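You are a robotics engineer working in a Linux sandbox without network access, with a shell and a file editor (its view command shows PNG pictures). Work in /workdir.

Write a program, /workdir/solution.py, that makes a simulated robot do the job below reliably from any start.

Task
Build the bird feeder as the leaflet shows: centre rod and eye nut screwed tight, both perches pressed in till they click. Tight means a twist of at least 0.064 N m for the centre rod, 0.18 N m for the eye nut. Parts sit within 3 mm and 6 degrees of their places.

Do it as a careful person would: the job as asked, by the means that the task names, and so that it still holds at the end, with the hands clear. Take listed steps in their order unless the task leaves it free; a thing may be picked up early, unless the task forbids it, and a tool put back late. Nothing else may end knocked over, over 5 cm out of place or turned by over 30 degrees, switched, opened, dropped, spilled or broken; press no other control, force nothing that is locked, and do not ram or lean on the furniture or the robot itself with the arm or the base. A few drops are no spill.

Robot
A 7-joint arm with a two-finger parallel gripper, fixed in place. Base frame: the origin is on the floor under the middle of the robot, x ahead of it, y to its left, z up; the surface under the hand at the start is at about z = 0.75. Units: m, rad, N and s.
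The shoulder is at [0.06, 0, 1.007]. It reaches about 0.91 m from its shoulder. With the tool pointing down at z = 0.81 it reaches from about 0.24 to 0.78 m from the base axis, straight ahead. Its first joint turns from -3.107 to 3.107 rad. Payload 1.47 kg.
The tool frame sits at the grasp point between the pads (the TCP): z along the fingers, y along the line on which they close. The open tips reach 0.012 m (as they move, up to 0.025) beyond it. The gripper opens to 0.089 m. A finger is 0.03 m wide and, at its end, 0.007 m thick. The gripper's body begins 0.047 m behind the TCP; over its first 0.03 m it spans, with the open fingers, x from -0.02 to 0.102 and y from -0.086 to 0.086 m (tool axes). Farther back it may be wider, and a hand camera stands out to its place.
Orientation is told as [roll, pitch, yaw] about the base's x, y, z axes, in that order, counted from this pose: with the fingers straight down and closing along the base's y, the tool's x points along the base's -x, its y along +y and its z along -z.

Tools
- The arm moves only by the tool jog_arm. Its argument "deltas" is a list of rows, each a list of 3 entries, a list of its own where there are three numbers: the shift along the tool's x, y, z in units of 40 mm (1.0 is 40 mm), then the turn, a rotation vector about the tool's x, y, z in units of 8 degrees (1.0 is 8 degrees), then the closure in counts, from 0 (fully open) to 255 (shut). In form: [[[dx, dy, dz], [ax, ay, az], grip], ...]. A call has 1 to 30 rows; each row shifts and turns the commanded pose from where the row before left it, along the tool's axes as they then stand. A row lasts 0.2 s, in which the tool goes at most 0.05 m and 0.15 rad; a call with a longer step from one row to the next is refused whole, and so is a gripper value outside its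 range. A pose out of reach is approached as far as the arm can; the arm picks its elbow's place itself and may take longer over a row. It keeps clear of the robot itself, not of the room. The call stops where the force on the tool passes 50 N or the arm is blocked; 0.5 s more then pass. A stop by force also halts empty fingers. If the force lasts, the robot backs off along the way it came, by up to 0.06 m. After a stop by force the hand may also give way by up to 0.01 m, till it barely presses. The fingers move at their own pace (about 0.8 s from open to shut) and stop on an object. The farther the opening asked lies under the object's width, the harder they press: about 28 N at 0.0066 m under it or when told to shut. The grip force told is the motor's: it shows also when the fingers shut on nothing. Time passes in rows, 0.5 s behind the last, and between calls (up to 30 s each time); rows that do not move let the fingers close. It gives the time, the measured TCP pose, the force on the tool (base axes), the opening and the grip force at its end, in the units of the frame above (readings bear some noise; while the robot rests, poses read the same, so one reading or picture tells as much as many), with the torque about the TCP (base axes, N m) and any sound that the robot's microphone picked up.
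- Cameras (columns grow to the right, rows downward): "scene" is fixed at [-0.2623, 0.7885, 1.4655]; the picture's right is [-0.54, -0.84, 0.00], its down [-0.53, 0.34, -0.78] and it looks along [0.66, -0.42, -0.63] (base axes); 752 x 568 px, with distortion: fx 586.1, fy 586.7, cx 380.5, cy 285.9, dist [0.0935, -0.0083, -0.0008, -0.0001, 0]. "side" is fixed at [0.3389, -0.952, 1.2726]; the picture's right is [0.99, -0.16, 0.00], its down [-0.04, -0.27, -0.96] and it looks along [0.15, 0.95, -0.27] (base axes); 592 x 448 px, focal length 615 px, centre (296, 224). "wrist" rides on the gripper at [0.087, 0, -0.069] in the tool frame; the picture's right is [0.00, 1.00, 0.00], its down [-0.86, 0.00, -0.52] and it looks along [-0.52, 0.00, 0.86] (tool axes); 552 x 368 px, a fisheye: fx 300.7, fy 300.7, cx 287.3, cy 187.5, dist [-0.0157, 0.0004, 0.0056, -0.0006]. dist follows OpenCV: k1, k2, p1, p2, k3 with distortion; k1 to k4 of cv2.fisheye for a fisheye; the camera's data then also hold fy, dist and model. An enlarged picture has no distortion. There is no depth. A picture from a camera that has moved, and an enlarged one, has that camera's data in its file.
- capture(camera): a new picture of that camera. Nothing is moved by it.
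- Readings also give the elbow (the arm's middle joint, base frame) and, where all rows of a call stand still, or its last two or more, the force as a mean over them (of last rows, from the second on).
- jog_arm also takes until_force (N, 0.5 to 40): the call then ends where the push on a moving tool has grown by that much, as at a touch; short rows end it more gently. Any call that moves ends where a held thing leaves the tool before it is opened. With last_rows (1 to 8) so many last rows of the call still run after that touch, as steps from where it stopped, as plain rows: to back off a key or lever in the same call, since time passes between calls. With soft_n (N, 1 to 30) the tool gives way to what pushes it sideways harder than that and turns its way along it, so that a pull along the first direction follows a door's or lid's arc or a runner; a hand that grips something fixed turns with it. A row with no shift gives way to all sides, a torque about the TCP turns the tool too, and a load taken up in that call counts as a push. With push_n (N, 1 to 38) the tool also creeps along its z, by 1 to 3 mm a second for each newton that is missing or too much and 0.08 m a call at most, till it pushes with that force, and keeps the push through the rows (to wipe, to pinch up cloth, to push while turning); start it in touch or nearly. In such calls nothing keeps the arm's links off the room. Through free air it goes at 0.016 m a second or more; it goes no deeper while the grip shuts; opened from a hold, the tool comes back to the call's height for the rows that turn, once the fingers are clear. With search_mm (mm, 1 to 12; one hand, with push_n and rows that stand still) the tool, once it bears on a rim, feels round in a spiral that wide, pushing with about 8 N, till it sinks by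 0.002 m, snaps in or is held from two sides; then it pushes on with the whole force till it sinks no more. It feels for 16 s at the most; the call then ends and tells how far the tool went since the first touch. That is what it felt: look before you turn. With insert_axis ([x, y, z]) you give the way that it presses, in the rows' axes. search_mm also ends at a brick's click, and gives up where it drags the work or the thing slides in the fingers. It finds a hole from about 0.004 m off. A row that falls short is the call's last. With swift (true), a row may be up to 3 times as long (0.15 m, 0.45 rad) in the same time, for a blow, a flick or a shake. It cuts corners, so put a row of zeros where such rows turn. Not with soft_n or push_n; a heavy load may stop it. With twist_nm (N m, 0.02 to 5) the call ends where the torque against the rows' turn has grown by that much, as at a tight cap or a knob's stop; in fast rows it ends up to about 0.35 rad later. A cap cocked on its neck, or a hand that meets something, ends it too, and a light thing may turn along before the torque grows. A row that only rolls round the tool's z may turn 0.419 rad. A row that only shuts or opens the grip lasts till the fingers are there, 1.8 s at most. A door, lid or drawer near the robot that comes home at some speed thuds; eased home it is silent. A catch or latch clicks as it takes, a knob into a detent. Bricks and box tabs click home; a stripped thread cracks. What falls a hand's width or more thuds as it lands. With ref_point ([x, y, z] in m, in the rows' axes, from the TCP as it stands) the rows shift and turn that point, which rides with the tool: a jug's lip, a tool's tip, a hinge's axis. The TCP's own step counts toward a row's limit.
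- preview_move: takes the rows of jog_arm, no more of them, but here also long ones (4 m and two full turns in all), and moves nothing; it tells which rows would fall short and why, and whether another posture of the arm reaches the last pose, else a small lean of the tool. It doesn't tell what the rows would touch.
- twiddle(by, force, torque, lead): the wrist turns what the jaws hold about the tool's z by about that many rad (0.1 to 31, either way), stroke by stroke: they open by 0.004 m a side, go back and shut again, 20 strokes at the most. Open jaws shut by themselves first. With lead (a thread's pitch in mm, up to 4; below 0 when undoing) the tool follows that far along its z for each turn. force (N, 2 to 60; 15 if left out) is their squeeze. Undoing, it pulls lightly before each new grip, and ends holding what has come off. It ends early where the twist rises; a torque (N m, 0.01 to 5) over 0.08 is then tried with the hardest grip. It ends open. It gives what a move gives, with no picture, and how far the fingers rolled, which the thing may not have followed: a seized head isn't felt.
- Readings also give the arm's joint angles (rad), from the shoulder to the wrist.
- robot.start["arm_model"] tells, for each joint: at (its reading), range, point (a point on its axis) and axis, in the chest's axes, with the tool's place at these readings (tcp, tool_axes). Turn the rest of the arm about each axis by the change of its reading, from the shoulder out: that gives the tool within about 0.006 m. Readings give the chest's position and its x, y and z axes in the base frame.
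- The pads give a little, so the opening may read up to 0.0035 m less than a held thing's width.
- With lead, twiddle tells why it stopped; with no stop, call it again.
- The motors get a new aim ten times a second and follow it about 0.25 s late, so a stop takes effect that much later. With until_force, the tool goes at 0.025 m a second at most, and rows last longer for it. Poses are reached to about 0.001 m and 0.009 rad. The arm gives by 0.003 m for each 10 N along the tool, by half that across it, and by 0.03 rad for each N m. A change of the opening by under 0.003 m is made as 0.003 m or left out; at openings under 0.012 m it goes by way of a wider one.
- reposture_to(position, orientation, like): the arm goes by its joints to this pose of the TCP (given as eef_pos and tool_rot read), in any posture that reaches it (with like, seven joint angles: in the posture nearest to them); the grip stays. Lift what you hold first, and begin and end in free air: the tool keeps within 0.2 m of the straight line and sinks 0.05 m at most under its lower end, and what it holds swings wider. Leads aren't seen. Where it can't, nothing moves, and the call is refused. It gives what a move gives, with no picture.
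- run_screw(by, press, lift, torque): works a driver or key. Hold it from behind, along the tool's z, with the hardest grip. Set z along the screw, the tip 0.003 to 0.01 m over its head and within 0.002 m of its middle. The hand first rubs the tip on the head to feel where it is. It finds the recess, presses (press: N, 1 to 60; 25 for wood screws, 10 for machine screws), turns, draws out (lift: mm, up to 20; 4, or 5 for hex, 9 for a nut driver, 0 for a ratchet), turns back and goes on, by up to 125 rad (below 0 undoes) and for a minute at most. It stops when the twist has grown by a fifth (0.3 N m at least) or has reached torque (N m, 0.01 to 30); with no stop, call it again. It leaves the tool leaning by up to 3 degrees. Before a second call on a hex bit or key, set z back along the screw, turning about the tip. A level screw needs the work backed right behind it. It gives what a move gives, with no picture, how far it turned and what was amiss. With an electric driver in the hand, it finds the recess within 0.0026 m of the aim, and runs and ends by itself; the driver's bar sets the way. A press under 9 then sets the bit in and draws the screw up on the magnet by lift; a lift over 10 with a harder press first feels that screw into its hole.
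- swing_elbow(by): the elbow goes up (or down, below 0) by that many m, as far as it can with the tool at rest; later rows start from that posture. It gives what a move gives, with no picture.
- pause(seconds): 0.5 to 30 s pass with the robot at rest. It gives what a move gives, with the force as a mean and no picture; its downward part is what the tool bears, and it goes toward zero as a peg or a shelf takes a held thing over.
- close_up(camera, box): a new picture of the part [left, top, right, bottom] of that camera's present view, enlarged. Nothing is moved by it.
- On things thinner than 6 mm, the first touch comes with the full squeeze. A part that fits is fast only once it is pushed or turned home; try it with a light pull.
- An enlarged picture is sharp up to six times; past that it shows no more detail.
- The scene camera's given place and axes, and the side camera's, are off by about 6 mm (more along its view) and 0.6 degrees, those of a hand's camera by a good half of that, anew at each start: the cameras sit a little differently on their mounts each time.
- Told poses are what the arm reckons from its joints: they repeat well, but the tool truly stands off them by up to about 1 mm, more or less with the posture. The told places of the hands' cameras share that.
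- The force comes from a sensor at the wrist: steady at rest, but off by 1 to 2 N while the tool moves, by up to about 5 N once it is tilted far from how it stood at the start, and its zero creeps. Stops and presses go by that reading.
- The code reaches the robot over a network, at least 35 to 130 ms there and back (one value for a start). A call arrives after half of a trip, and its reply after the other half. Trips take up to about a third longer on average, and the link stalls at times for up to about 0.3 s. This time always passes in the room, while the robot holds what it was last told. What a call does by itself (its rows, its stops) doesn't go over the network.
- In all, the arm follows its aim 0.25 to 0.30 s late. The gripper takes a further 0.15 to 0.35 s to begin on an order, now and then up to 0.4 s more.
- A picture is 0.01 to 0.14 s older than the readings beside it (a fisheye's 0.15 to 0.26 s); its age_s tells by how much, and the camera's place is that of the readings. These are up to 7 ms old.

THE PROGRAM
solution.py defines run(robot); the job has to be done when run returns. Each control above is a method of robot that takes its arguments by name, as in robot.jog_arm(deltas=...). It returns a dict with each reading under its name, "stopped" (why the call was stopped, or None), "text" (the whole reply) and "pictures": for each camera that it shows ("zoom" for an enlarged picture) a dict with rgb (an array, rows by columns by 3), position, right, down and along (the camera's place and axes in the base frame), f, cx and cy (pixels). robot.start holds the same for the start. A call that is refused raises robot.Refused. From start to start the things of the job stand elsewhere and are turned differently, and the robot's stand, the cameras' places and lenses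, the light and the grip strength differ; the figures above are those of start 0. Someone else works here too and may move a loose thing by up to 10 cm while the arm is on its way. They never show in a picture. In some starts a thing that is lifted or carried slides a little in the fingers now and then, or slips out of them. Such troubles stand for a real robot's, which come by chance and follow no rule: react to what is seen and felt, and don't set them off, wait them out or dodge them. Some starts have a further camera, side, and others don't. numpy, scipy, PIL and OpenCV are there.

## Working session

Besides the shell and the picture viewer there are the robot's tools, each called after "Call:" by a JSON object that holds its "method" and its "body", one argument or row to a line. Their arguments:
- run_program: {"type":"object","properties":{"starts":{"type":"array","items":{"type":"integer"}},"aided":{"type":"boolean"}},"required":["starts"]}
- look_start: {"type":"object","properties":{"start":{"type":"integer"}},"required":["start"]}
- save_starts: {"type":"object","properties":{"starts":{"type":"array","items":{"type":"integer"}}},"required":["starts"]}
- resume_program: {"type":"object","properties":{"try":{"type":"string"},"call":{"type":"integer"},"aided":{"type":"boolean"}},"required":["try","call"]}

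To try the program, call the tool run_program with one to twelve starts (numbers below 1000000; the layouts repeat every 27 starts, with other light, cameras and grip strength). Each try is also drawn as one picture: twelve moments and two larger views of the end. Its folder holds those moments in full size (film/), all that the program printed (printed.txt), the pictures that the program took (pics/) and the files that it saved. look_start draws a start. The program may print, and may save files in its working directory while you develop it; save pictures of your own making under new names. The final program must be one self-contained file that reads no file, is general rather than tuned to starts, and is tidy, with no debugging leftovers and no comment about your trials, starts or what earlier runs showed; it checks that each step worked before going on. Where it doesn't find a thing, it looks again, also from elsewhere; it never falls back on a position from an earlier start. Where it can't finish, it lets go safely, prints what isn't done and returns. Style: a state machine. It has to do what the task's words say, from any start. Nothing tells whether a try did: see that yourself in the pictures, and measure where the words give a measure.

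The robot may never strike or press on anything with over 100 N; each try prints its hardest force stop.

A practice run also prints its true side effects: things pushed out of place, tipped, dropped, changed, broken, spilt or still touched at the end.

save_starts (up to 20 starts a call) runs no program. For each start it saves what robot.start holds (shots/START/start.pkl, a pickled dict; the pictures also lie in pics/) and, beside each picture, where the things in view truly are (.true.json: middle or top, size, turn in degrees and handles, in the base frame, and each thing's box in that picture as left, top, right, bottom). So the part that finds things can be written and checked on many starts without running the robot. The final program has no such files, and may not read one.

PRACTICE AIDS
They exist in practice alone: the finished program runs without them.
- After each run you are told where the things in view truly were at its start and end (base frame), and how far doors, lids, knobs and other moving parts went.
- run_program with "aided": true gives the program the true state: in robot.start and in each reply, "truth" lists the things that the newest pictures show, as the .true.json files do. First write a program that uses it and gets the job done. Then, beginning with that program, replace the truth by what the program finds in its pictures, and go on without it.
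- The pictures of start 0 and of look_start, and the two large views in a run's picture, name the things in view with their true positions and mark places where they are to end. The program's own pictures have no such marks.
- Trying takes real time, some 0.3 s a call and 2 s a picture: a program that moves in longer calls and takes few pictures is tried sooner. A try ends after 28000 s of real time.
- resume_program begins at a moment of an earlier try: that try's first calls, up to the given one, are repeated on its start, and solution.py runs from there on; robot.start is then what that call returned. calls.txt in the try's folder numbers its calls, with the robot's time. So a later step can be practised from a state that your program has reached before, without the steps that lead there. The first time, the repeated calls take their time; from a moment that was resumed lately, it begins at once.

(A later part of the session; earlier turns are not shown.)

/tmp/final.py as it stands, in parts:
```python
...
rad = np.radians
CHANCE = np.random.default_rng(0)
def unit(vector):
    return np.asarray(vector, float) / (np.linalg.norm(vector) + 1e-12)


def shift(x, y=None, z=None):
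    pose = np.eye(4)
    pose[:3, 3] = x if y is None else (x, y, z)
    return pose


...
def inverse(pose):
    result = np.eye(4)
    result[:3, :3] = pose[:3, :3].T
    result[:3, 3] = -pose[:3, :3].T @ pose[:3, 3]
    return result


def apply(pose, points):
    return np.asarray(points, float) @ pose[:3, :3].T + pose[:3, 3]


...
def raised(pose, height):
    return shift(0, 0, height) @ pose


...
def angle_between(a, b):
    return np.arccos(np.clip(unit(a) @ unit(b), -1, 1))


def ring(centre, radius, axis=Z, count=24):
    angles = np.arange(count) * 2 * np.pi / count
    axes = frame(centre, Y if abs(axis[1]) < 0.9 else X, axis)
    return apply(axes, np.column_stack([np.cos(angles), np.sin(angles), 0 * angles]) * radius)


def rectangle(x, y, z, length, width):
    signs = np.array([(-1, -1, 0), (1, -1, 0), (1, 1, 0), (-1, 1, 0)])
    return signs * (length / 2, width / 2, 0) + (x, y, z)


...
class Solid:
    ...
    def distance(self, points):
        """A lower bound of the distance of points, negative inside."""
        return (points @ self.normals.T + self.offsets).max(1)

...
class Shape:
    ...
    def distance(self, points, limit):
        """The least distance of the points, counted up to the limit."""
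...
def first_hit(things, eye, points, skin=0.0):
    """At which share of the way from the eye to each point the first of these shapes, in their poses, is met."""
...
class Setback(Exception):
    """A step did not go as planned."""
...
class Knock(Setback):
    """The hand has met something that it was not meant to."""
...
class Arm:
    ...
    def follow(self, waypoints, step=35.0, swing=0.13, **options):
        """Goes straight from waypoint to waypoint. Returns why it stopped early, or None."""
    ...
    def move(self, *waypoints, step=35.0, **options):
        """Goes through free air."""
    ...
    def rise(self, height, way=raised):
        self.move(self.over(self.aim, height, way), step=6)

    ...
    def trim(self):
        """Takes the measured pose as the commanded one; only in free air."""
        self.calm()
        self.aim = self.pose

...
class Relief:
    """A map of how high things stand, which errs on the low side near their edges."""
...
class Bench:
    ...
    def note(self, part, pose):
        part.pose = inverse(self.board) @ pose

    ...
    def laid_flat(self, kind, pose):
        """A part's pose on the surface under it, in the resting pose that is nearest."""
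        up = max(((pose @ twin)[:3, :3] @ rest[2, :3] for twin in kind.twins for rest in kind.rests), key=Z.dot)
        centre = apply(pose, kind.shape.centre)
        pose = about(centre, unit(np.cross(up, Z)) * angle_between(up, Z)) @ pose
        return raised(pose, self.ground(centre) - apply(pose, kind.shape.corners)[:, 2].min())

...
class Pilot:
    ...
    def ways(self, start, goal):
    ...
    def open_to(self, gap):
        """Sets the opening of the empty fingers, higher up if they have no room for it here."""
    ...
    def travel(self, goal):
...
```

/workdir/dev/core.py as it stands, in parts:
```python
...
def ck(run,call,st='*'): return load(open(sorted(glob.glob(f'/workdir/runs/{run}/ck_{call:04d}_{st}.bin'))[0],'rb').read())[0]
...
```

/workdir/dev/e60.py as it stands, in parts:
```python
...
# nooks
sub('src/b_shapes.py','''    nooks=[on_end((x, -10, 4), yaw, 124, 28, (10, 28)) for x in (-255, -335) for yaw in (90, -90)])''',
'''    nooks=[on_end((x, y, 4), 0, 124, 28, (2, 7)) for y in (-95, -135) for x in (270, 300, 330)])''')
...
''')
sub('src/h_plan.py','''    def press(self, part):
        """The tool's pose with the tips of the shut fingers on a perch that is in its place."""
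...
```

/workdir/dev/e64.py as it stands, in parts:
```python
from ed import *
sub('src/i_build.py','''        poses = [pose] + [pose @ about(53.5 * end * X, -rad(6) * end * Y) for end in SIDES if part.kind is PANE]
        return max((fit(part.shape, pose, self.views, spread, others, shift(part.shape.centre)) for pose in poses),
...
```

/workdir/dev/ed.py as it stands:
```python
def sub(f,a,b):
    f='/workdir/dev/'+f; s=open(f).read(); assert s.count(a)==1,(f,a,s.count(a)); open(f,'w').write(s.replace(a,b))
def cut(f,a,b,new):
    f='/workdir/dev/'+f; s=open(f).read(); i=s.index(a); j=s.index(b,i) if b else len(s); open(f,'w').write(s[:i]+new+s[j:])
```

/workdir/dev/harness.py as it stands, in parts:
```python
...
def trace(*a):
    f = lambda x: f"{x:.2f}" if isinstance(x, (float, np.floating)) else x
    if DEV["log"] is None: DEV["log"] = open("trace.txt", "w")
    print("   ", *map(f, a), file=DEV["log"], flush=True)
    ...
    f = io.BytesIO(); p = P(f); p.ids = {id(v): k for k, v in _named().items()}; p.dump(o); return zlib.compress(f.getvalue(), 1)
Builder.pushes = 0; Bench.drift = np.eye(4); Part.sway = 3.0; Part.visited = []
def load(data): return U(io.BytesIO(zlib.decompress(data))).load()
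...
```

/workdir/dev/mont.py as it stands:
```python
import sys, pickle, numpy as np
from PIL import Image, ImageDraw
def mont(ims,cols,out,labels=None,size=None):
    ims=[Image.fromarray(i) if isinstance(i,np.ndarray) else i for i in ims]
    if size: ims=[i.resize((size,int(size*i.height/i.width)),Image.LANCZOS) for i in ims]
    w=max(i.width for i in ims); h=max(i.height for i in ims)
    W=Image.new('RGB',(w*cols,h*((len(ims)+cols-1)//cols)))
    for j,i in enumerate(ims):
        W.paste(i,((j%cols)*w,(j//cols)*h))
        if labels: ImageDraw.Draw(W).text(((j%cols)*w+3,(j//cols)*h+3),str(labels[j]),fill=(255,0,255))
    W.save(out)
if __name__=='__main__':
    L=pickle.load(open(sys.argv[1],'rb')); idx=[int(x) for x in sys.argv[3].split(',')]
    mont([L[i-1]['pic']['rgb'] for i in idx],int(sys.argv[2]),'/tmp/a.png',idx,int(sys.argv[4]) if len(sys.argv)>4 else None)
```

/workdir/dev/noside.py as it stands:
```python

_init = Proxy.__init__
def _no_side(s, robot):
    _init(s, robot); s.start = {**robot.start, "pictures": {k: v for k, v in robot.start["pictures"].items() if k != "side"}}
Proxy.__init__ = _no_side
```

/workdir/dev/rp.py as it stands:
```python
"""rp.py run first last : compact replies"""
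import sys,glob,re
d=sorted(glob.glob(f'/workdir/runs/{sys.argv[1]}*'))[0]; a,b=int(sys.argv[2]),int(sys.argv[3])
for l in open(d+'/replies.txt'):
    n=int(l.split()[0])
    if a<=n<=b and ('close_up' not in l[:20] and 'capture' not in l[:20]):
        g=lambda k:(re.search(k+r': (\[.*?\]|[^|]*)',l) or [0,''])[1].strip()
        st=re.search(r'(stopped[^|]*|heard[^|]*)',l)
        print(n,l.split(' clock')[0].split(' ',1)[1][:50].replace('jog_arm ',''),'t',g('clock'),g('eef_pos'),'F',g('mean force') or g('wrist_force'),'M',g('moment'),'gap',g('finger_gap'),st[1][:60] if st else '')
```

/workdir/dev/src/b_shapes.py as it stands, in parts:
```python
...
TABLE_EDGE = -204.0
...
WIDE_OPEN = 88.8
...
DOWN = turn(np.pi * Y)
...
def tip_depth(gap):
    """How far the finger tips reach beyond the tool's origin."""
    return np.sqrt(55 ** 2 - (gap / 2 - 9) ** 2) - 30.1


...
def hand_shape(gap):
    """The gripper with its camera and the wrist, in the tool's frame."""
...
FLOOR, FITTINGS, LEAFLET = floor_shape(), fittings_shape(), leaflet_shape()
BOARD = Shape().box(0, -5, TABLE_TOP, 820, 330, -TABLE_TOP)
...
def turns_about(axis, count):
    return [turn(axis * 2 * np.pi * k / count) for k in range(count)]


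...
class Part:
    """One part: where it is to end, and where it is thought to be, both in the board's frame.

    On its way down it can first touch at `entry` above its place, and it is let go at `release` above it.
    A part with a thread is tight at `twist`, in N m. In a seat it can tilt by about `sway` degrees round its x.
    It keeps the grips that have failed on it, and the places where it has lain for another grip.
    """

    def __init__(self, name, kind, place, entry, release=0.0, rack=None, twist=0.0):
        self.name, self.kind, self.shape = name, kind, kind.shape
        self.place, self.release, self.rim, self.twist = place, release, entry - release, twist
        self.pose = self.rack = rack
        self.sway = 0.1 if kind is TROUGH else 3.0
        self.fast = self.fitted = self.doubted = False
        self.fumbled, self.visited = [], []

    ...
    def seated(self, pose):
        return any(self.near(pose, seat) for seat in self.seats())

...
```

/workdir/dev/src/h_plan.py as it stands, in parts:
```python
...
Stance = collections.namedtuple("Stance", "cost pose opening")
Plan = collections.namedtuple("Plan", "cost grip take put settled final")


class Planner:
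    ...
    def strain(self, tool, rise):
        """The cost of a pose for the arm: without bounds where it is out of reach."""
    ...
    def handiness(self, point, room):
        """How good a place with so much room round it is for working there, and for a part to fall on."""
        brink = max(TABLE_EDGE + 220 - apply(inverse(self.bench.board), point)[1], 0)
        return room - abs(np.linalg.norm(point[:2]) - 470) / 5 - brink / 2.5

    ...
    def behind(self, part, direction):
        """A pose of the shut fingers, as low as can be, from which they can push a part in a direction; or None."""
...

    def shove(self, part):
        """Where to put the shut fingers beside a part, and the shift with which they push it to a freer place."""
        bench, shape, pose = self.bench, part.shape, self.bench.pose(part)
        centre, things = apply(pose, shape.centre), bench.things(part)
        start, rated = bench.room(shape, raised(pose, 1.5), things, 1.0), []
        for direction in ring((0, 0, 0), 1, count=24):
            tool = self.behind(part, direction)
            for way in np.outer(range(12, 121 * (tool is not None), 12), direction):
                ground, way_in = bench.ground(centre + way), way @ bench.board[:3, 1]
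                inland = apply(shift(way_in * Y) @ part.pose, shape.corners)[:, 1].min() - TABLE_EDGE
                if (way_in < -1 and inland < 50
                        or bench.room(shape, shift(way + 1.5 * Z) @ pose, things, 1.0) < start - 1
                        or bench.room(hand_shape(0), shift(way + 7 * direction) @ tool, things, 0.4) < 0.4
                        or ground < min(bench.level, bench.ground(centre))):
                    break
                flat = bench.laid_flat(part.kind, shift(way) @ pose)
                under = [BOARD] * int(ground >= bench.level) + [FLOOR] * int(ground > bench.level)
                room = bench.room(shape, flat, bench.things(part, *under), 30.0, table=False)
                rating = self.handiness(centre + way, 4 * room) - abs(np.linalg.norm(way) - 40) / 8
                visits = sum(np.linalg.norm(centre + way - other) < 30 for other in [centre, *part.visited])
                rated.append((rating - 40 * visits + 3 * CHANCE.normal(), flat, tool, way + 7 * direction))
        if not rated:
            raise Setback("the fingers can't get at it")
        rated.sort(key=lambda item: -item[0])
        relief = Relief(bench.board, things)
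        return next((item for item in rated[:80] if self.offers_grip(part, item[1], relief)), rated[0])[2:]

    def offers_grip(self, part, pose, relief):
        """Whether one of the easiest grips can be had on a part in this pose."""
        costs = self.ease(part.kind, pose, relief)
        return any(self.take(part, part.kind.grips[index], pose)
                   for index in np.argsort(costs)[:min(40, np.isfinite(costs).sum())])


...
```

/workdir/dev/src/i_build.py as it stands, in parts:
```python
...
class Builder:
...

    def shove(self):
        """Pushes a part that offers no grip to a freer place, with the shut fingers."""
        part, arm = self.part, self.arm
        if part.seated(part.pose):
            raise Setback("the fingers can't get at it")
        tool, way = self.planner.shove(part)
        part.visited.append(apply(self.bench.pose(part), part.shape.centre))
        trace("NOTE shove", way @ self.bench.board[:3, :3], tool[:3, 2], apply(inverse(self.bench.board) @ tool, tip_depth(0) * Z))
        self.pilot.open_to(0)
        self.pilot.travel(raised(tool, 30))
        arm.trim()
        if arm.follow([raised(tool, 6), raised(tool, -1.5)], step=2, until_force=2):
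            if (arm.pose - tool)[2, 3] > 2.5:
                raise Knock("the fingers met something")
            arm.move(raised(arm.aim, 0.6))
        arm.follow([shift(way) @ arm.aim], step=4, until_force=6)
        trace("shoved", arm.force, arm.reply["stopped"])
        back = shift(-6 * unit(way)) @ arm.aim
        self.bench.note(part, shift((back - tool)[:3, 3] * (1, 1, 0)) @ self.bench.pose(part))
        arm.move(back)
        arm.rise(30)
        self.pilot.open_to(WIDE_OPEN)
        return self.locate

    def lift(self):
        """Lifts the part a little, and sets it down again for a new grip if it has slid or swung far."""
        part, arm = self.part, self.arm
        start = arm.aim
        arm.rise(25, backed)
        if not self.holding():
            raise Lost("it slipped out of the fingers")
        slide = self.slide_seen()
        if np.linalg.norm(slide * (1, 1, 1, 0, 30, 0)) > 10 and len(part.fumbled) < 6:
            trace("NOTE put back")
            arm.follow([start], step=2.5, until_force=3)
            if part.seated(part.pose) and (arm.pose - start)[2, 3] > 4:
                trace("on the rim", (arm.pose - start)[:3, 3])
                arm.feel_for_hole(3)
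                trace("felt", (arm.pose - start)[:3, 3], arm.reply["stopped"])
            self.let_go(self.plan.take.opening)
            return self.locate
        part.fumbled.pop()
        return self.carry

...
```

```bash
cd /workdir/runs/050_start8101; n=$(grep -n "locate second pane" trace.txt | head -1 | cut -d: -f1); sed -n "$n,\$p" trace.txt | grep -vE "carry|recover|line_up|choose" | cut -c1-150 | head -190
```

```text
    [312] t=528 locate second pane
    seen at 0.84 0.89 [-0.13  1.54 -3.02  2.08  0.66 -0.07]
    moved [ 0.44 -0.41 -0.11  0.01  0.   -0.06] 
    [322] t=541 take second pane
    plan 0.70 True False 3 [28  0 40] [ 0.  0. -1.] 0.00 [ 0. -0.  1.] [ 0. -0.  1.]
    hover 0.90 [-0.2   1.05  0.02  0.   -0.04  0.07]
    gap 2.80 [-0.61  0.6   0.08] [ 0.29 -0.33  0.93  0.04 -0.21 -0.02] None
    [330] t=556 lift second pane
    in hand 0.88 0.88 181.00 [-0.   -0.   -0.28] [-0.    0.    0.   -0.    0.05 -0.  ] 
    heard: thud
    SETBACK it slipped out of the fingers
    [337] t=564 search second pane
    find second pane [278.97 530.72 774.01] 845.36 0.88 0.81
    [348] t=588 locate second pane
    close [(812, 0.83, 0.82), (811, 0.83, 0.82), (351, 0.46, 0.64)]
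    moved [ 0.24 -0.35  0.57  0.21 -0.4   0.  ] 
    [357] t=609 take second pane
    [357] t=609 shove second pane
    NOTE shove [ 41.51 -11.21  -0.01] [ 0.  0. -1.] [-306.19   81.04   15.06]
    shoved [-1.5  1.9  0.3] stopped in row 7: the force on the tool changed by as much as was asked; the commanded pose now lies on the row's line, as
    [370] t=642 locate second pane
    close [(722, 0.74, 0.81), (301, 0.55, 0.46), (214, 0.38, 0.48)]
    moved [-1.98 -0.19  2.12 -2.68 -2.3   1.15] 
    [382] t=664 take second pane
    [382] t=664 shove second pane
    NOTE shove [-13.46 -13.41  -0.  ] [ 0.  0. -1.] [-182.79  103.99    1.1 ]
    shoved [1.6 0.6 0.8] None
    [393] t=692 locate second pane
    close [(791, 0.79, 0.84), (304, 0.58, 0.44), (182, 0.39, 0.39)]
    moved [   1.91   -2.52   53.43 -177.1    -4.23  -12.63] 
    [402] t=709 take second pane
    [402] t=709 shove second pane
    NOTE shove [ -0.06 -31.    -0.02] [ 0.  0. -1.] [-232.61   99.44   16.65]
    shoved [0.2 1.4 0.7] stopped in row 5: the force on the tool changed by as much as was asked; the commanded pose now lies on the row's line, as fa
    [413] t=736 locate second pane
    close [(762, 0.83, 0.77), (188, 0.4, 0.36), (123, 0.36, 0.26)]
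    moved [ -1.21   5.55  63.79 174.86   3.63   3.85] 
    [423] t=755 take second pane
    [423] t=755 shove second pane
    NOTE shove [ 15.45 -26.88  -0.02] [ 0.  0. -1.] [-262.13  107.06   16.36]
    shoved [0.4 0.9 0.6] stopped in row 6: the force on the tool changed by as much as was asked; the commanded pose now lies on the row's line, as fa
    [435] t=784 locate second pane
    close [(700, 0.71, 0.83), (239, 0.45, 0.44), (223, 0.34, 0.55)]
    moved [   0.71   -4.26   53.12   -1.63 -172.57   -2.78] 
    [446] t=805 take second pane
    [446] t=805 shove second pane
    NOTE shove [ 38.81 -38.97  -0.03] [ 0.  0. -1.] [-279.32  104.56   15.06]
    shoved [0.7 1.6 1.2] stopped in row 5: the force on the tool changed by as much as was asked; the commanded pose now lies on the row's line, as fa
    [456] t=833 locate second pane
    close [(735, 0.71, 0.87), (379, 0.57, 0.56), (195, 0.45, 0.36)]
    moved [  7.37   0.25  66.53 178.26   0.59  -5.86] 
    [465] t=852 take second pane
    [465] t=852 shove second pane
    NOTE shove [ 47.28 -47.47  -0.04] [ 0.  0. -1.] [-277.24  103.5    16.47]
    shoved [0.7 1.3 0.9] stopped in row 5: the force on the tool changed by as much as was asked; the commanded pose now lies on the row's line, as fa
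    [474] t=878 locate second pane
    close [(681, 0.71, 0.81), (522, 0.59, 0.74), (188, 0.43, 0.36)]
    moved [   5.72    0.8    60.9  -178.38   -2.32    3.97] 
    [483] t=898 take second pane
    [483] t=898 shove second pane
    NOTE shove [ -0.09 -43.    -0.02] [ 0.  0. -1.] [-231.73   98.02   15.16]
    shoved [-0.2  0.6  0.9] stopped in row 5: the force on the tool changed by as much as was asked; the commanded pose now lies on the row's line, as
    [493] t=924 locate second pane
    close [(599, 0.68, 0.74), (577, 0.67, 0.72), (176, 0.33, 0.45)]
    moved [ 0.46  0.22  2.3   0.14 -1.52  0.38] 
    [502] t=942 take second pane
    [502] t=942 shove second pane
    NOTE shove [-13.46 -13.41  -0.  ] [ 0.34 -0.   -0.94] [-177.31  108.1     2.57]
    shoved [-0.8  0.4  0.8] stopped in row 5: the force on the tool changed by as much as was asked; the commanded pose now lies on the row's line, as
    [513] t=971 locate second pane
    close [(904, 0.9, 0.84), (285, 0.4, 0.6), (238, 0.45, 0.4)]
    moved [  6.89   0.59  10.9    2.98 -14.39  -0.53] 
    [522] t=987 take second pane
    plan 27.32 False True 60 [18.   1.1 30. ] [ 0.26 -0.97  0.  ] 0.00 [-0.07  0.97 -0.24] [0. 1. 0.]
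    hover 0.91 [-0.02  0.71 -0.44 -0.26 -0.19  0.  ]
    SETBACK it slipped out of the fingers
    [532] t=1012 search second pane
    find second pane [277.85 529.   774.1 ] 909.80 0.90 0.85
    [543] t=1032 locate second pane
    close [(794, 0.86, 0.77), (793, 0.86, 0.77), (388, 0.55, 0.59)]
    moved [-0.19  0.43 -0.9  -0.03  0.48  0.91] 
    [552] t=1052 take second pane
    [552] t=1052 shove second pane
    NOTE shove [89.98 89.62  0.03] [ 0.  0. -1.] [-249.02   46.84   14.79]
    shoved [-0.2 -0.1  3.6] stopped in row 6: the force on the tool changed by as much as was asked; the commanded pose now lies on the row's line, as
    [561] t=1078 locate second pane
    close [(805, 0.85, 0.79), (336, 0.47, 0.6), (289, 0.43, 0.56)]
    moved [-1.22 -0.51 -3.49  1.8  -2.2   0.29] 
    [571] t=1098 take second pane
    [571] t=1098 shove second pane
    NOTE shove [ 33.38 -58.09  -0.04] [ 0.  0. -1.] [-262.22  115.37   14.76]
    shoved [1.7 0.9 1.4] stopped in row 9: the force on the tool changed by as much as was asked; the commanded pose now lies on the row's line, as fa
    [583] t=1128 locate second pane
    close [(693, 0.7, 0.83), (212, 0.33, 0.54), (185, 0.27, 0.58)]
    moved [ -7.     3.65   5.79 -11.21   1.42 178.46] 
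    [592] t=1147 take second pane
    [592] t=1147 shove second pane
    NOTE shove [-11.21 -41.51  -0.02] [ 0.  0. -1.] [-221.07  102.41   15.61]
    shoved [-0.6  0.2  0.8] stopped in row 5: the force on the tool changed by as much as was asked; the commanded pose now lies on the row's line, as
    [601] t=1172 locate second pane
    close [(697, 0.7, 0.83), (432, 0.63, 0.57), (240, 0.47, 0.43)]
    moved [ -3.76   0.08  62.81   0.55 175.3   -1.51] 
    [611] t=1191 take second pane
    [611] t=1191 shove second pane
    NOTE shove [-14.34 -53.1   -0.03] [ 0.  0. -1.] [-221.67   98.42   15.58]
    shoved [-0.1  0.6  1.1] stopped in row 5: the force on the tool changed by as much as was asked; the commanded pose now lies on the row's line, as
    [621] t=1218 locate second pane
    close [(834, 0.86, 0.81), (174, 0.51, 0.28), (164, 0.33, 0.41)]
    moved [ 2.43 -2.28 -3.92 -3.66 -5.55 -0.36] 
    [630] t=1235 take second pane
    plan 29.43 False True 60 [18.   1.1 30. ] [ 0.26 -0.97  0.  ] 0.00 [-0.04  0.96 -0.26] [-0.  1. -0.]
    hover 0.94 [ 0.15 -0.15  0.4   0.06  0.15  0.02]
    gap 59.20 [-0.01  0.32  4.16] [ 0.55  0.67 -0.   -0.01 -0.14  0.06] None
    [638] t=1258 lift second pane
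    SETBACK it slipped out of the fingers
    [641] t=1264 search second pane
    find second pane [280.43 525.39 774.2 ] 919.51 0.94 0.82
    [652] t=1283 locate second pane
    close [(905, 0.87, 0.87), (877, 0.84, 0.87), (278, 0.42, 0.55)]
    moved [  0.09   0.35  59.67 179.42  -0.93  -0.14] 
    [661] t=1303 take second pane
    [661] t=1303 shove second pane
    NOTE shove [-43.     0.09   0.01] [ 0.  0. -1.] [-156.29   59.33    0.46]
    shoved [ 0.2 -0.2  1.2] stopped in row 5: the force on the tool changed by as much as was asked; the commanded pose now lies on the row's line, as
    [671] t=1329 locate second pane
    close [(888, 0.86, 0.86), (790, 0.84, 0.79), (353, 0.54, 0.54)]
    moved [-2.74  0.97  0.31  0.21  0.06 -0.27] 
    [681] t=1345 take second pane
    [681] t=1345 shove second pane
    NOTE shove [-43.     0.09   0.01] [ 0.  0. -1.] [-156.22   59.1     3.33]
    shoved [ 0.2 -0.6  1.6] stopped in row 5: the force on the tool changed by as much as was asked; the commanded pose now lies on the row's line, as
    [691] t=1371 locate second pane
    close [(838, 0.86, 0.81), (762, 0.85, 0.75), (465, 0.7, 0.55)]
    moved [-2.43 -0.82 -0.52 -0.3  -0.06 -0.04] 
    [700] t=1386 take second pane
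    [700] t=1386 shove second pane
    NOTE shove [-43.     0.09   0.01] [ 0.  0. -1.] [-156.51   59.21    3.88]
    shoved [0.3 0.  1.3] stopped in row 5: the force on the tool changed by as much as was asked; the commanded pose now lies on the row's line, as fa
    [709] t=1411 locate second pane
    close [(846, 0.87, 0.81), (843, 0.87, 0.81), (325, 0.48, 0.56)]
    moved [-2.11 -0.06  0.01 -0.06 -0.27  0.39] 
    [719] t=1427 take second pane
    [719] t=1427 shove second pane
    NOTE shove [-43.     0.09   0.01] [-0.24  0.24 -0.94] [-162.47   59.03    2.65]
    shoved [-0.2  0.   1.9] stopped in row 4: the force on the tool changed by as much as was asked; the commanded pose now lies on the row's line, as
    [728] t=1451 locate second pane
    close [(835, 0.86, 0.81), (605, 0.8, 0.63), (267, 0.52, 0.42)]
    moved [ 3.03 -0.27 -0.07  0.09 -0.04 -0.02] 
    [737] t=1468 take second pane
    [737] t=1468 shove second pane
    NOTE shove [-43.     0.09   0.01] [ 0.  0. -1.] [-156.8    59.2     0.64]
    shoved [0.2 0.1 1.6] stopped in row 5: the force on the tool changed by as much as was asked; the commanded pose now lies on the row's line, as fa
    [747] t=1493 locate second pane
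    close [(836, 0.86, 0.81), (802, 0.84, 0.8), (418, 0.62, 0.56)]
    moved [-1.71  0.92  0.29  0.35 -0.32  0.51] 
    [756] t=1509 take second pane
    [756] t=1509 shove second pane
    NOTE shove [-43.     0.09   0.01] [ 0.  0. -1.] [-156.97   59.02    0.51]
    shoved [-0.1 -0.3  1.9] stopped in row 5: the force on the tool changed by as much as was asked; the commanded pose now lies on the row's line, as
    [766] t=1536 locate second pane
    close [(922, 0.86, 0.89), (922, 0.86, 0.89), (382, 0.51, 0.62)]
    moved [-2.1  -0.7  -0.6  -0.38  0.34 -0.52] 
    [775] t=1552 take second pane
    [775] t=1552 shove second pane
    NOTE shove [-43.     0.09   0.01] [ 0.  0. -1.] [-156.83   59.31    0.41]
    shoved [-0.1  0.2  1.5] stopped in row 5: the force on the tool changed by as much as was asked; the commanded pose now lies on the row's line, as
    [785] t=1577 locate second pane
    close [(909, 0.87, 0.87), (906, 0.87, 0.87), (251, 0.38, 0.56)]
    moved [-2.23 -0.11 -0.27 -0.03 -0.02  0.02] 
    [794] t=1593 take second pane
    [794] t=1593 shove second pane
    NOTE shove [-43.     0.09   0.01] [ 0.  0. -1.] [-156.59   59.38    0.54]
    shoved [-0.4  0.   1.6] stopped in row 5: the force on the tool changed by as much as was asked; the commanded pose now lies on the row's line, as
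    [804] t=1618 locate second pane
    close [(738, 0.85, 0.72), (679, 0.81, 0.7), (273, 0.57, 0.4)]
    moved [-2.58  1.43  1.    0.63  0.27 -0.48] 
    [813] t=1634 take second pane
    [813] t=1634 shove second pane
    NOTE shove [ 27.41 -47.69  -0.03] [ 0.  0. -1.] [-261.87  111.07   14.98]
    shoved [0.3 1.  1.9] stopped in row 8: the force on the tool changed by as much as was asked; the commanded pose now lies on the row's line, as fa
    [824] t=1664 locate second pane
    close [(741, 0.75, 0.83), (258, 0.43, 0.5), (194, 0.27, 0.6)]
    moved [  5.11   2.07  53.6  179.52   0.58   7.27] 
    [833] t=1683 take second pane
    [833] t=1683 shove second pane
    NOTE shove [-16.47  -9.47  -0.  ] [ 0.  0. -1.] [-160.81   95.92    0.69]
    shoved [-0.4  0.3  1.6] None
    [844] t=1710 locate second pane
    close [(619, 0.62, 0.83), (224, 0.45, 0.41), (221, 0.3, 0.62)]
    moved [ 0.43 -2.58  5.42  0.89 -1.12  0.7 ] 
```

```bash
cd /workdir/dev; python3 - <<'E'
from mont import mont
from PIL import Image
import glob
fs=sorted(glob.glob('/workdir/runs/050_start8101/show_0*'))
fs=[f for f in fs if int(f.split('show_')[1][:4]) in (357,661)]
print(fs)
mont([Image.open(f) for f in fs],3,'/tmp/a.jpg',[f[-12:] for f in fs],420)
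E
python3 rp.py 050_start8101 529 531 | cut -c1-520; python3 rp.py 050_start8101 636 639 | cut -c1-520
```

```text
['/workdir/runs/050_start8101/show_0357_031.jpg', '/workdir/runs/050_start8101/show_0357_032.jpg', '/workdir/runs/050_start8101/show_0357_033.jpg', '/workdir/runs/050_start8101/show_0661_075.jpg', '/workdir/runs/050_start8101/show_0661_076.jpg', '/workdir/runs/050_start8101/show_0661_077.jpg']
529 {'until_force': 5} 10 t 1006.5 [0.283, 0.5001, 0.7954] F [-0.5, -0.1, 0.7] M [0.03, -0.04, 0.02] gap 0.0756 
530 {} 1 t 1008.4 [0.2829, 0.5001, 0.7953] F [-0.66, 0.1, 1.17] M [-0.01, -0.08, 0.02] gap 0.0512 stopped in row 1: the held thing left the tool; the commande
531 {} 1 t 1009.9 [0.283, 0.5002, 0.7955] F [-0.78, 0.33, 0.63] M [-0.01, -0.09, 0.03] gap 0.076 
636 {'until_force': 5} 11 t 1255.4 [0.2864, 0.498, 0.7938] F [-0.7, 0.2, 1.0] M [0.02, -0.04, 0.04] gap 0.076 
637 {} 1 t 1257.2 [0.2874, 0.4988, 0.7955] F [-0.09, 0.25, 3.09] M [0.04, 0.0, 0.04] gap 0.0592 
638 {} 1 t 1258.5 [0.287, 0.4987, 0.7954] F [-0.01, 0.32, 4.16] M [0.01, 0.04, 0.02] gap 0.0592 
639 {} 5 t 1260.2 [0.2817, 0.4934, 0.8179] F [-0.3, 0.2, 0.6] M [0.01, -0.01, 0.02] gap 0.034 stopped in row 5: the held thing left the tool; the commande
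```

View /tmp/a.jpg

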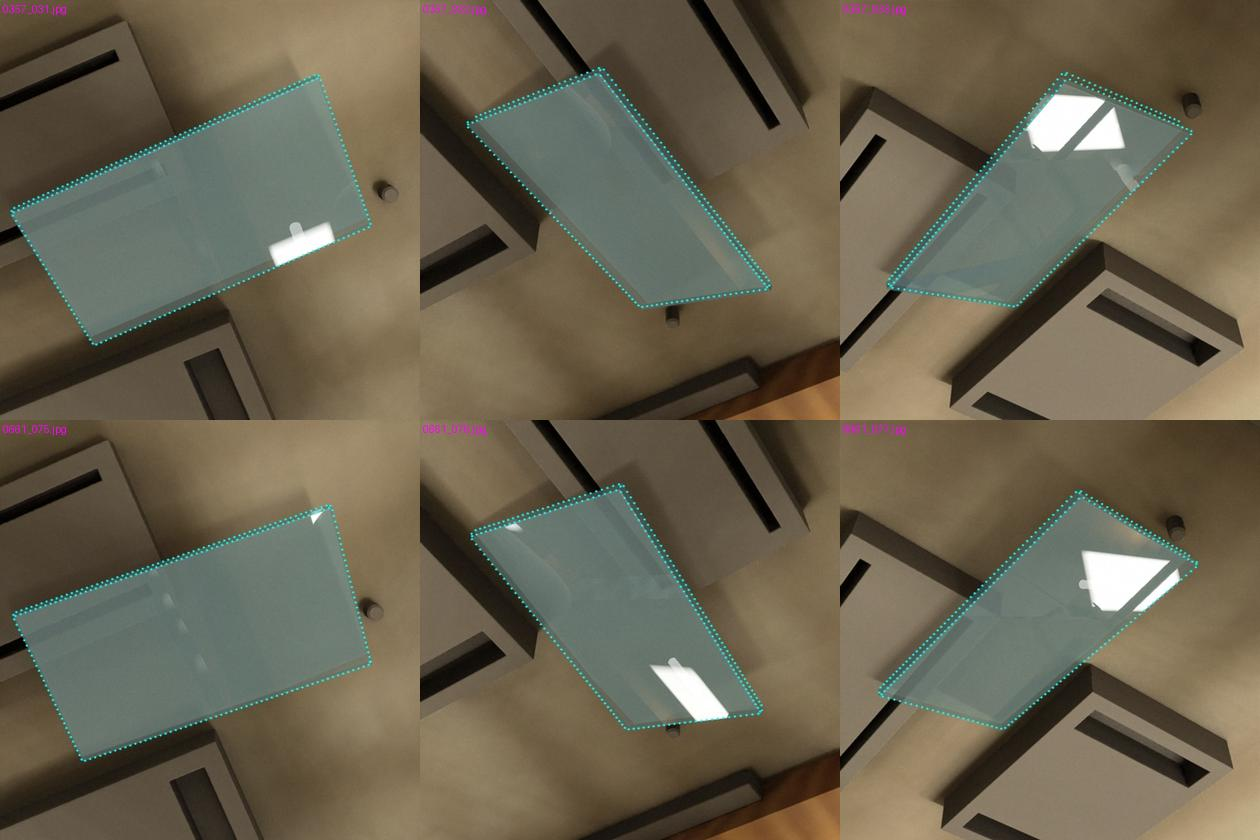

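```bash
cd /workdir/runs; for f in $(grep -l "NOTE shove" 0[2-5]*/trace.txt); do echo "$f $(grep -E '\] t=[0-9]+ shove' $f | sed -E 's/ +\[([0-9]+)\] t=[0-9]+ shove (.*)/\1:\2/' | awk -F: '{printf "%s%s ", $1, ($2!=p?":"$2:""); p=$2}' | cut -c1-150) $(tail -1 $(dirname $f)/printed.txt | cut -c1-30)"; done; cat ../dev/mk.py
```

```text
027_start9/trace.txt 646:roof  The bird feeder is built.
032_start2702/trace.txt 734:eye nut  The bird feeder is built.
032_start2715/trace.txt 809:eye nut  The bird feeder is built.
032_start2722/trace.txt 787:centre rod 803  Not done: centre rod, seed wed
033_start2722/trace.txt 861:eye nut  Not done: eye nut.
034_start2714/trace.txt 489:second pane 513 535 557 581 603 622 643  The bird feeder is built.
045_start5416/trace.txt 335:first pane 369 388 412 431 453  First pane: it has moved.
048_start8122/trace.txt 397:first pane 418  Not done: first pane, second p
050_start8101/trace.txt 357:second pane 382 402 423 446 465 483 502 552 571 592 611 661 681 700 719 737 756 775 794 813 833 855  Not done: second pane, first t
#!/usr/bin/env python
"""mk.py [--resume run:call[:state]] [--stop expr] [--start state] [extra.py ...] -> dev solution.py"""
import argparse,glob,base64,py_compile
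ap=argparse.ArgumentParser(); ap.add_argument('--resume'); ap.add_argument('--stop',default=''); ap.add_argument('--start',default=''); ap.add_argument('extra',nargs='*'); a=ap.parse_args()
s=''.join(open(f).read() for f in sorted(glob.glob('/workdir/dev/src/*.py')))+open('/workdir/dev/harness.py').read()+''.join(open(f).read() for f in a.extra)
r=''
if a.resume:
    run,call,*st=a.resume.split(':'); f=sorted(glob.glob(f'/workdir/runs/{run}/ck_{int(call):04d}_{st[0] if st else "*"}.bin')); print(f); r=base64.b64encode(open(f[0],'rb').read()).decode()
open('/workdir/solution.py','w').write(s+f'\nSTOP={a.stop!r}\nSTART={a.start!r}\nRESUME={r!r}\n'); py_compile.compile('/workdir/solution.py',doraise=True)
```

```bash
cd /workdir/dev; cp -r src old/src_050; cat > e1.py <<'E'
from ed import *
cut('src/h_plan.py','''    def shove(self, part):''','''    def offers_grip(''','''    def upon(self, part):
        """A pose of the shut fingers on the middle of a slab that lies flat, from which they can drag it; or None."""
        bench, hand, thing = self.bench, hand_shape(0), (part.shape, self.bench.pose(part))
        sizes = np.ptp(part.shape.bounds, axis=0)
        if sizes.min() > np.median(sizes) / 4 or abs(thing[1][2, sizes.argmin()]) < 0.9:
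            return None
        best, bound = None, 3
        for yaw in turns_about(Z, 12):
            tool = shift(apply(thing[1], part.shape.centre) + tip_depth(0) * Z) @ yaw @ DOWN
            while first_hit([thing], tool[:3, 3], apply(tool, rectangle(0, 0, tip_depth(0), 32, 12))).min() < 1:
                tool = raised(tool, 0.5)
            room = bench.room(hand, tool, bench.things(part), 10)
            cost = self.strain(tool, 30) + tool[2, 3] / 4 - thing[1][2, 3] / 4 - room / 2 - 6 if room > 1 else np.inf
            if cost < bound:
                best, bound = tool, cost
        return best

    def slides(self, part, direction):
        """The shifts, in steps of 3 mm, by which a part can slide in a direction. It rides up gentle slopes."""
        pose, things, way = self.bench.pose(part), self.bench.things(part), 1.5 * Z

        def depth(way):
            return -min(other.distance(apply(inverse(place) @ shift(way) @ pose, part.shape.cloud), 0.0)
                        for other, place in things)

        deepest = depth(way) + 0.4
        for _ in range(40):
            way = way + 3 * direction
            way = next((way + up * Z for up in (0, 1.2) if depth(way + up * Z) < deepest), None)
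            if way is None:
                return
            yield way - 1.5 * Z

    def shoves(self, part, tool, direction, drag):
        """How good the places are to which the fingers can move a part in a direction, with the poses and ways."""
        bench, shape, pose = self.bench, part.shape, self.bench.pose(part)
        centre, things = apply(pose, shape.centre), bench.things(part)
        for count, way in enumerate(self.slides(part, direction), 1):
            hand_way = way if drag else way * (1, 1, 0) + 7 * direction
            ground, way_in = bench.ground(centre + way), way @ bench.board[:3, 1]
            inland = apply(shift(way_in * Y) @ part.pose, shape.corners)[:, 1].min() - TABLE_EDGE
            if (way_in < -1 and inland < 50 or ground < min(bench.level, bench.ground(centre))
                    or bench.room(hand_shape(0), shift(hand_way + Z) @ tool, things, 1.3) < 1.3):
                return
            if count % 4 == 0:
                flat = bench.laid_flat(part.kind, shift(way) @ pose)
                under = [BOARD] * int(ground >= bench.level) + [FLOOR] * int(ground > bench.level)
                room = bench.room(shape, flat, bench.things(part, *under), 30.0, table=False)
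                rating = self.handiness(centre + way, 4 * room) - abs(np.linalg.norm(way) - 40) / 8
                visits = sum(np.linalg.norm(centre + way - other) < 30 for other in [centre, *part.visited])
                yield rating - 40 * visits + 3 * CHANCE.normal(), flat, Shove(tool, hand_way * (1, 1, 0), drag, centre)

    def shove(self, part):
        """How to push or drag a part to a freer place, in a way that has not lately been tried from here."""
        pose, upon, rated = self.bench.pose(part), self.upon(part), []
        centre = apply(pose, part.shape.centre)
        tried = [shove for shove in part.shoved[-10:] if np.linalg.norm(shove.start - centre) < 12]
        for direction, drag in itertools.product(ring((0, 0, 0), 1, count=24), (False, True)):
            if not any(shove.drag == drag and angle_between(shove.way, direction) < rad(20) for shove in tried):
                tool = upon if drag else self.behind(part, direction)
                rated += [] if tool is None else self.shoves(part, tool, direction, drag)
        if not rated:
            part.shoved.clear()
            raise Setback("the fingers can't get at it")
        rated.sort(key=lambda item: -item[0])
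        relief = Relief(self.bench.board, self.bench.things(part))
        return next((item for item in rated[:80] if self.offers_grip(part, item[1], relief)), rated[0])[2]

''')
sub('src/h_plan.py','''Plan = collections.namedtuple("Plan", "cost grip take put settled final")
''','''Plan = collections.namedtuple("Plan", "cost grip take put settled final")
Shove = collections.namedtuple("Shove", "tool way drag start")
''')
sub('src/b_shapes.py','''    It keeps the grips that have failed on it, and the places where it has lain for another grip.''','''    It keeps the grips that have failed on it, the places where it has lain for another grip, and its shoves.''')
sub('src/b_shapes.py','''self.fumbled, self.visited = [], []''','''self.fumbled, self.visited, self.shoved = [], [], []''')
cut('src/i_build.py','''    def shove(self):''','''    def lift(self):''','''    def shove(self):
        """Pushes or drags a part that offers no grip to a freer place, with the shut fingers."""
        part, arm = self.part, self.arm
        if part.seated(part.pose):
            raise Setback("the fingers can't get at it")
        tool, way, drag, start = shove = self.planner.shove(part)
        part.shoved.append(shove)
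        part.visited.append(start)
        trace("NOTE shove", drag, way @ self.bench.board[:3, :3], tool[:3, 2], apply(inverse(self.bench.board) @ tool, tip_depth(0) * Z))
        self.pilot.open_to(0)
        self.pilot.travel(raised(tool, 30))
        arm.trim()
        touched = arm.follow([raised(tool, 6), raised(tool, -6 if drag else -1.5)], step=2, until_force=2)
        if (arm.pose - tool)[2, 3] > 2.5 + 2 * drag:
            raise Knock("the fingers met something")
        if drag:
            trace("touched", touched, (arm.pose - tool)[2, 3])
            arm.follow([arm.aim, arm.aim, shift(way) @ arm.aim], step=3, push_n=4, until_force=9)
            trace("dragged", arm.force, (arm.pose - tool)[:3, 3] @ self.bench.board[:3, :3], arm.reply["stopped"])
            arm.aim = arm.pose
        else:
            arm.move(raised(arm.aim, 0.6 * bool(touched)))
            arm.follow([shift(way) @ arm.aim], step=4, until_force=6)
            trace("shoved", arm.force, arm.reply["stopped"])
            arm.move(shift(-6 * unit(way)) @ arm.aim)
        self.bench.note(part, shift((arm.aim - tool)[:3, 3] * (1, 1, 0)) @ self.bench.pose(part))
        arm.rise(30)
        self.pilot.open_to(WIDE_OPEN)
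        return self.locate

''')
sub('harness.py','Part.visited = []','Part.visited = []; Part.shoved = []')
E
python3 e1.py; cat > t3.py <<'E'
from core import *
for run,c in (('050_start8101',357),('050_start8101',661),('034_start2714',489),('048_start8122',397),('045_start5416',335),('032_start2702',734),('032_start2715',809),('033_start2722',861),('027_start9',646)):
    try: b=ck(run,c,'shove')
    except Exception as e: print(run,repr(e)); continue
    t=time.time(); p=b.part; p.shoved=[]; B=b.bench.board
    print(run,p.name,apply(p.pose,p.shape.centre))
    for k in range(3):
        try: s=b.planner.shove(p)
        except Setback as e: print(e); break
        p.shoved.append(s)
        print('    ',s.drag,s.way@B[:3,:3],apply(inverse(B)@s.tool,tip_depth(0)*Z),round(time.time()-t,1))
E
python3 t3.py
```

```text
050_start8101 second pane [-236.33   62.17   10.81]
     True [85.02 84.68  0.03] [-236.33   62.17   19.31] 4.1
     True [-25.41  25.51   0.02] [-236.33   62.17   19.31] 7.2
     False [-30.35  30.47   0.02] [-193.74   19.42    3.  ] 10.3
050_start8101 second pane [-231.64   59.48   11.57]
     True [-36.     0.07   0.01] [-231.64   59.47   16.57] 2.9
     True [-17.94  31.21   0.02] [-231.64   59.47   16.57] 5.7
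     True [ 9.39 34.75  0.02] [-231.64   59.47   16.57] 8.3
034_start2714 second pane [-248.34   65.28   12.24]
     True [84.88 84.83 -0.05] [-248.33   65.28   21.24] 3.6
     True [ 0.01 36.    0.03] [-248.33   65.28   21.24] 7.3
     True [-96.     0.03   0.15] [-248.33   65.28   21.24] 11.8
048_start8122 first pane [-292.02   77.59   17.04]
     True [ 81.91 -50.07  -0.27] [-292.02   77.58   19.04] 2.0
     True [ 28.69 -52.7   -0.22] [-292.02   77.58   19.04] 3.8
     True [83.97 -2.11 -0.11] [-292.02   77.58   19.04] 5.5
045_start5416 first pane [-293.02   44.07   15.14]
     True [-115.93  -30.97    0.3 ] [-293.02   44.08   17.14] 3.0
     True [36.   -0.03 -0.07] [-293.02   44.08   17.14] 5.8
     True [ 31.16 -18.02  -0.01] [-293.02   44.08   17.14] 8.5
032_start2702 eye nut [ 99.23 172.14  -3.44]
     False [-30.43  30.38  -0.05] [121.75 149.66   0.63] 3.8
     False [30.38 30.43 -0.01] [ 72.49 145.38   0.61] 5.8
     False [-87.92  23.49  -0.08] [132.87 163.16   0.62] 7.4
032_start2715 eye nut [-123.63  168.84   -3.3 ]
     False [-14.72  52.99   0.02] [-116.73  143.95    3.74] 3.6
     False [13.75 53.25  0.06] [-130.85  140.92    3.71] 6.6
     False [46.94 47.81  0.11] [-145.94  146.13    3.69] 9.0
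033_start2722 eye nut [-208.79 -183.5    -1.89]
     False [-91.     0.44  -0.01] [-170.96 -183.69    0.76] 2.0
     False [43.   -0.21  0.01] [-240.62 -183.35    0.75] 3.7
     False [16.5   9.42  0.01] [-236.43 -199.27  -11.26] 5.0
027_start9 roof [334.86 233.88  23.33]
     False [  -0.72 -103.      0.06] [335.08 259.75  52.33] 18.2
     False [11.42 41.46 -0.04] [313.63 156.88   1.97] 69.5
     False [-13.34  13.53   0.01] [416.18 151.37   4.29] 108.5
```

```bash
cd /workdir/dev; cat > e1.py <<'E'
from ed import *
sub('src/h_plan.py','''        best, bound = None, 3
''','''        best, bound = None, np.inf
''')
sub('src/h_plan.py','''            room = bench.room(hand, tool, bench.things(part), 10)
            cost = self.strain(tool, 30) + tool[2, 3] / 4 - thing[1][2, 3] / 4 - room / 2 - 6 if room > 1 else np.inf
''','''            room = bench.room(hand, raised(tool, 6), bench.things(part), 15)
            cost = self.strain(tool, 30) + tool[2, 3] / 2 - room / 10 if room > 2 else np.inf
''')
E
python3 e1.py; cat > fresh.py <<'E'

def patch(b):
    for part in b.bench.parts: part.shoved = []
E
./mk.py --resume 050_start8101:357:take --stop 'name=="choose"' noside.py fresh.py
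```

```text
['/workdir/runs/050_start8101/ck_0357_take.bin']
```

Call:
{"method": "resume_program", "body": {
  "try": "050_start8101",
  "call": 357
}}

```text
start 8101: the program ran to its end; ended at 892 s after 139 calls; force stops 0; side effects: none; picture: runs/051_start8101/film.png
truly, at the start (base frame, m): seed wedge middle [0.374, 0.527, 0.78], turned -133.0 degrees; gable wall middle [0.159, 0.548, 0.82], turned -45.0 degrees; clear pane middle [0.253, 0.585, 0.796], turned -45.0 degrees; trough board middle [0.52, 0.011, 0.78], turned -45.0 degrees; seed cup middle [0.299, 0.228, 0.778], turned -150.0 degrees; gable wall middle [0.216, 0.491, 0.82], turned 135.0 degrees; clear pane middle [0.281, 0.614, 0.796], turned -45.0 degrees; trough board middle [0.548, 0.039, 0.78], turned -45.0 degrees; seed cup middle [0.631, 0.374, 0.767], turned -45.0 degrees; feeder roof middle [0.655, 0.189, 0.79], turned -45.0 degrees; centre rod middle [0.205, 0.368, 0.835], turned -45.0 degrees; perch middle [0.59, 0.067, 0.775], turned -45.0 degrees; perch middle [0.616, 0.093, 0.775], turned -45.0 degrees; eye nut middle [0.351, 0.186, 0.771], turned 160.0 degrees
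truly, at the end (base frame, m): seed wedge middle [0.403, 0.319, 0.786], turned 135.0 degrees; gable wall middle [0.363, 0.359, 0.822], turned -45.0 degrees; clear pane middle [0.427, 0.343, 0.824], turned -45.0 degrees; trough board middle [0.52, 0.011, 0.78], turned -45.0 degrees; seed cup middle [0.299, 0.228, 0.778], turned -150.0 degrees; gable wall middle [0.443, 0.28, 0.822], turned 135.0 degrees; clear pane middle [0.379, 0.295, 0.824], turned 135.0 degrees; trough board middle [0.548, 0.039, 0.78], turned -45.0 degrees; seed cup middle [0.631, 0.374, 0.767], turned -45.0 degrees; feeder roof middle [0.656, 0.189, 0.79], turned -45.0 degrees; centre rod middle [0.403, 0.32, 0.842], turned -45.0 degrees; perch middle [0.59, 0.067, 0.775], turned -45.0 degrees; perch middle [0.616, 0.093, 0.775], turned -45.0 degrees; eye nut middle [0.349, 0.188, 0.77], turned 160.0 degrees; feeder floor middle [0.403, 0.32, 0.778], turned -45.0 degrees; feeder project board middle [0.4, 0.315, 0.764], turned -45.0 degrees
Second pane: it has moved.
Second pane: there is no free way.
```

```bash
cd /workdir/runs/051_start8101; grep -vE "carry|recover|line_up|choose" trace.txt | cut -c1-170
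```

```text
    [357] t=609 take second pane
    [357] t=609 shove second pane
    NOTE shove True [85.02 84.68  0.03] [-0.  0. -1.] [-236.33   62.17   16.31]
    touched stopped in row 18: the force on the tool changed by as much as was asked; the commanded pose now lies on the row's line, as far along as the tool got -1.04
    dragged [-1.   0.5  0.6] [86.43 83.65 -9.21] None
    [366] t=638 locate second pane
    close [(804, 0.79, 0.85), (269, 0.43, 0.47), (180, 0.4, 0.38)]
    moved [-42.62  16.15  73.94 155.86  -3.8   30.1 ] 
    SETBACK it has moved
    [378] t=662 locate second pane
    close [(840, 0.85, 0.82), (806, 0.82, 0.82), (222, 0.43, 0.4)]
    moved [ 0.09  0.19 -0.36 -0.51  0.04  0.27] 
    [388] t=679 take second pane
    plan 22.67 False True 60 [18  0 30] [-0.5   0.87  0.  ] 0.00 [ 0.13 -0.99  0.05] [ 0.13 -0.99  0.05]
    hover 0.82 [ 0.29  0.32  0.52 -0.14 -0.28  0.04]
    gap 60.00 [-0.52  0.42  0.43] [ 0.17  0.55 -0.25  0.07 -0.33  0.21] None
    [398] t=726 lift second pane
    in hand 0.74 0.74 209.56 [-0.   -0.06 -0.44 -0.2  -0.35 -0.37 -0.37 -0.37] [ 0.   -0.   -0.   -0.    0.13  0.  ] 
    in hand 0.82 0.82 228.25 [ 0.   -0.11 -0.6  -0.32 -0.47 -0.52 -0.61 -0.64] [-0.   -0.   -0.   -0.   -0.14 -0.  ] 
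    [408] t=737 set_down second pane
    poke -7.61 [-0.23 -1.38 -7.7   0.24  0.15 -3.96] [-0.7  0.5  0.3] 60.00 
    righted 0.0 -8.07 [-0.05  0.29 -7.94  0.32 -0.27 -0.06] [-0.8  0.5  0. ] 60.00 
    [413] t=748 locate second pane
    close [(1015, 0.9, 0.85), (1015, 0.9, 0.85), (919, 0.9, 0.85)]
    moved [ 1.02 -0.44 -0.77 -0.06  0.08 -0.1 ] 
    [423] t=765 take second pane
    plan 19.48 False True 60 [18.   1.1 30. ] [ 0.87 -0.5   0.  ] 0.00 [-0.  1. -0.] [-0.99 -0.11  0.  ]
    hover 0.94 [ 1.12  1.49  0.23 -0.01 -0.02 -0.05]
    gap 60.00 [-0.99  1.02  0.55] [-1.26  0.6  -0.13  0.09 -0.36  0.12] None
    [433] t=791 lift second pane
    in hand 0.81 0.81 187.90 [-0.   -0.   -0.63 -0.   -0.43 -0.58 -0.6  -0.69] [-0.   -0.    0.   -0.    0.26 -0.  ] 
    floor 0.94 198.19 [-0.34 -0.38  0.34  0.01  0.01  0.15]
    in hand 0.83 0.83 202.44 [ 0.02 -0.06 -0.19 -0.32 -0.44 -0.43 -0.48 -0.42] [-0.   -0.    0.   -0.    0.18 -0.  ] 
    [444] t=808 set_down second pane
    poke 0.56 [-0.19 -0.47  2.43  0.21  3.57 -0.34] [-0.7  0.3  0.8] 60.00 stopped in row 18: t
    righted 0.0 -1.02 [ 0.47 -0.21 -1.01 -0.35  0.01  0.03] [-1.2  0.2  1.2] 60.00 stopped in row 6: th
    [449] t=819 locate second pane
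    SETBACK there is no free way
    [451] t=822 locate second pane
    seen at 0.80 0.89 [-0.02 -1.57  0.11 -0.05  0.08 -1.66]
    moved [ 0.04  1.63 -0.39  0.04  0.02 -0.01] 
    [460] t=835 take second pane
    plan 4.99 True False 3 [14  0 45] [-0.59  0.   -0.81] 0.00 [ 0.97 -0.26 -0.  ] [ 0. -0.  1.]
    hover 0.82 [-0.26  0.5  -0.13 -0.27  0.24 -0.04]
    gap 3.20 [-1.92 -0.99  1.52] [ 0.54  1.44 -0.03 -0.41  0.13 -0.4 ] None
    [467] t=850 lift second pane
    in hand 0.86 0.86 99.00 [ 0.   -0.01 -0.32] [-0.    0.   -0.   -0.    0.11 -0.  ] 
    floor 0.96 250.00 [ 1.24  0.91  0.12  0.02 -0.03 -0.16]
    in hand 0.85 0.85 180.00 [ 0.   -0.02 -0.23] [ 0.    0.    0.   -0.    0.18 -0.  ] 
    [478] t=863 slide_in second pane
    lengthwise 0.82 [ 0.   -0.11  0.65 -0.05  0.19  0.04]
    down -0.38 [-0.23 -0.37 -0.38 -0.28 -0.02  0.03] [-2.2  1.   3.6] 2.80 
    [488] t=876 release second pane
    [490] t=879 check second pane
    floor 0.94 223.45 [-1.24 -0.8  -0.23 -0.01  0.   -0.  ]
    check 2 0.94 187.00 [-0.    0.2  -0.44 -0.43 -0.42 -0.06] 
    [496] t=892 check_walls second pane
    walls [0.3, -0.0]
    end 891.60
```

```bash
cd /workdir/dev; ./mk.py --resume 034_start2714:489:take --stop 'name=="choose"' fresh.py
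```

```text
['/workdir/runs/034_start2714/ck_0489_take.bin']
```

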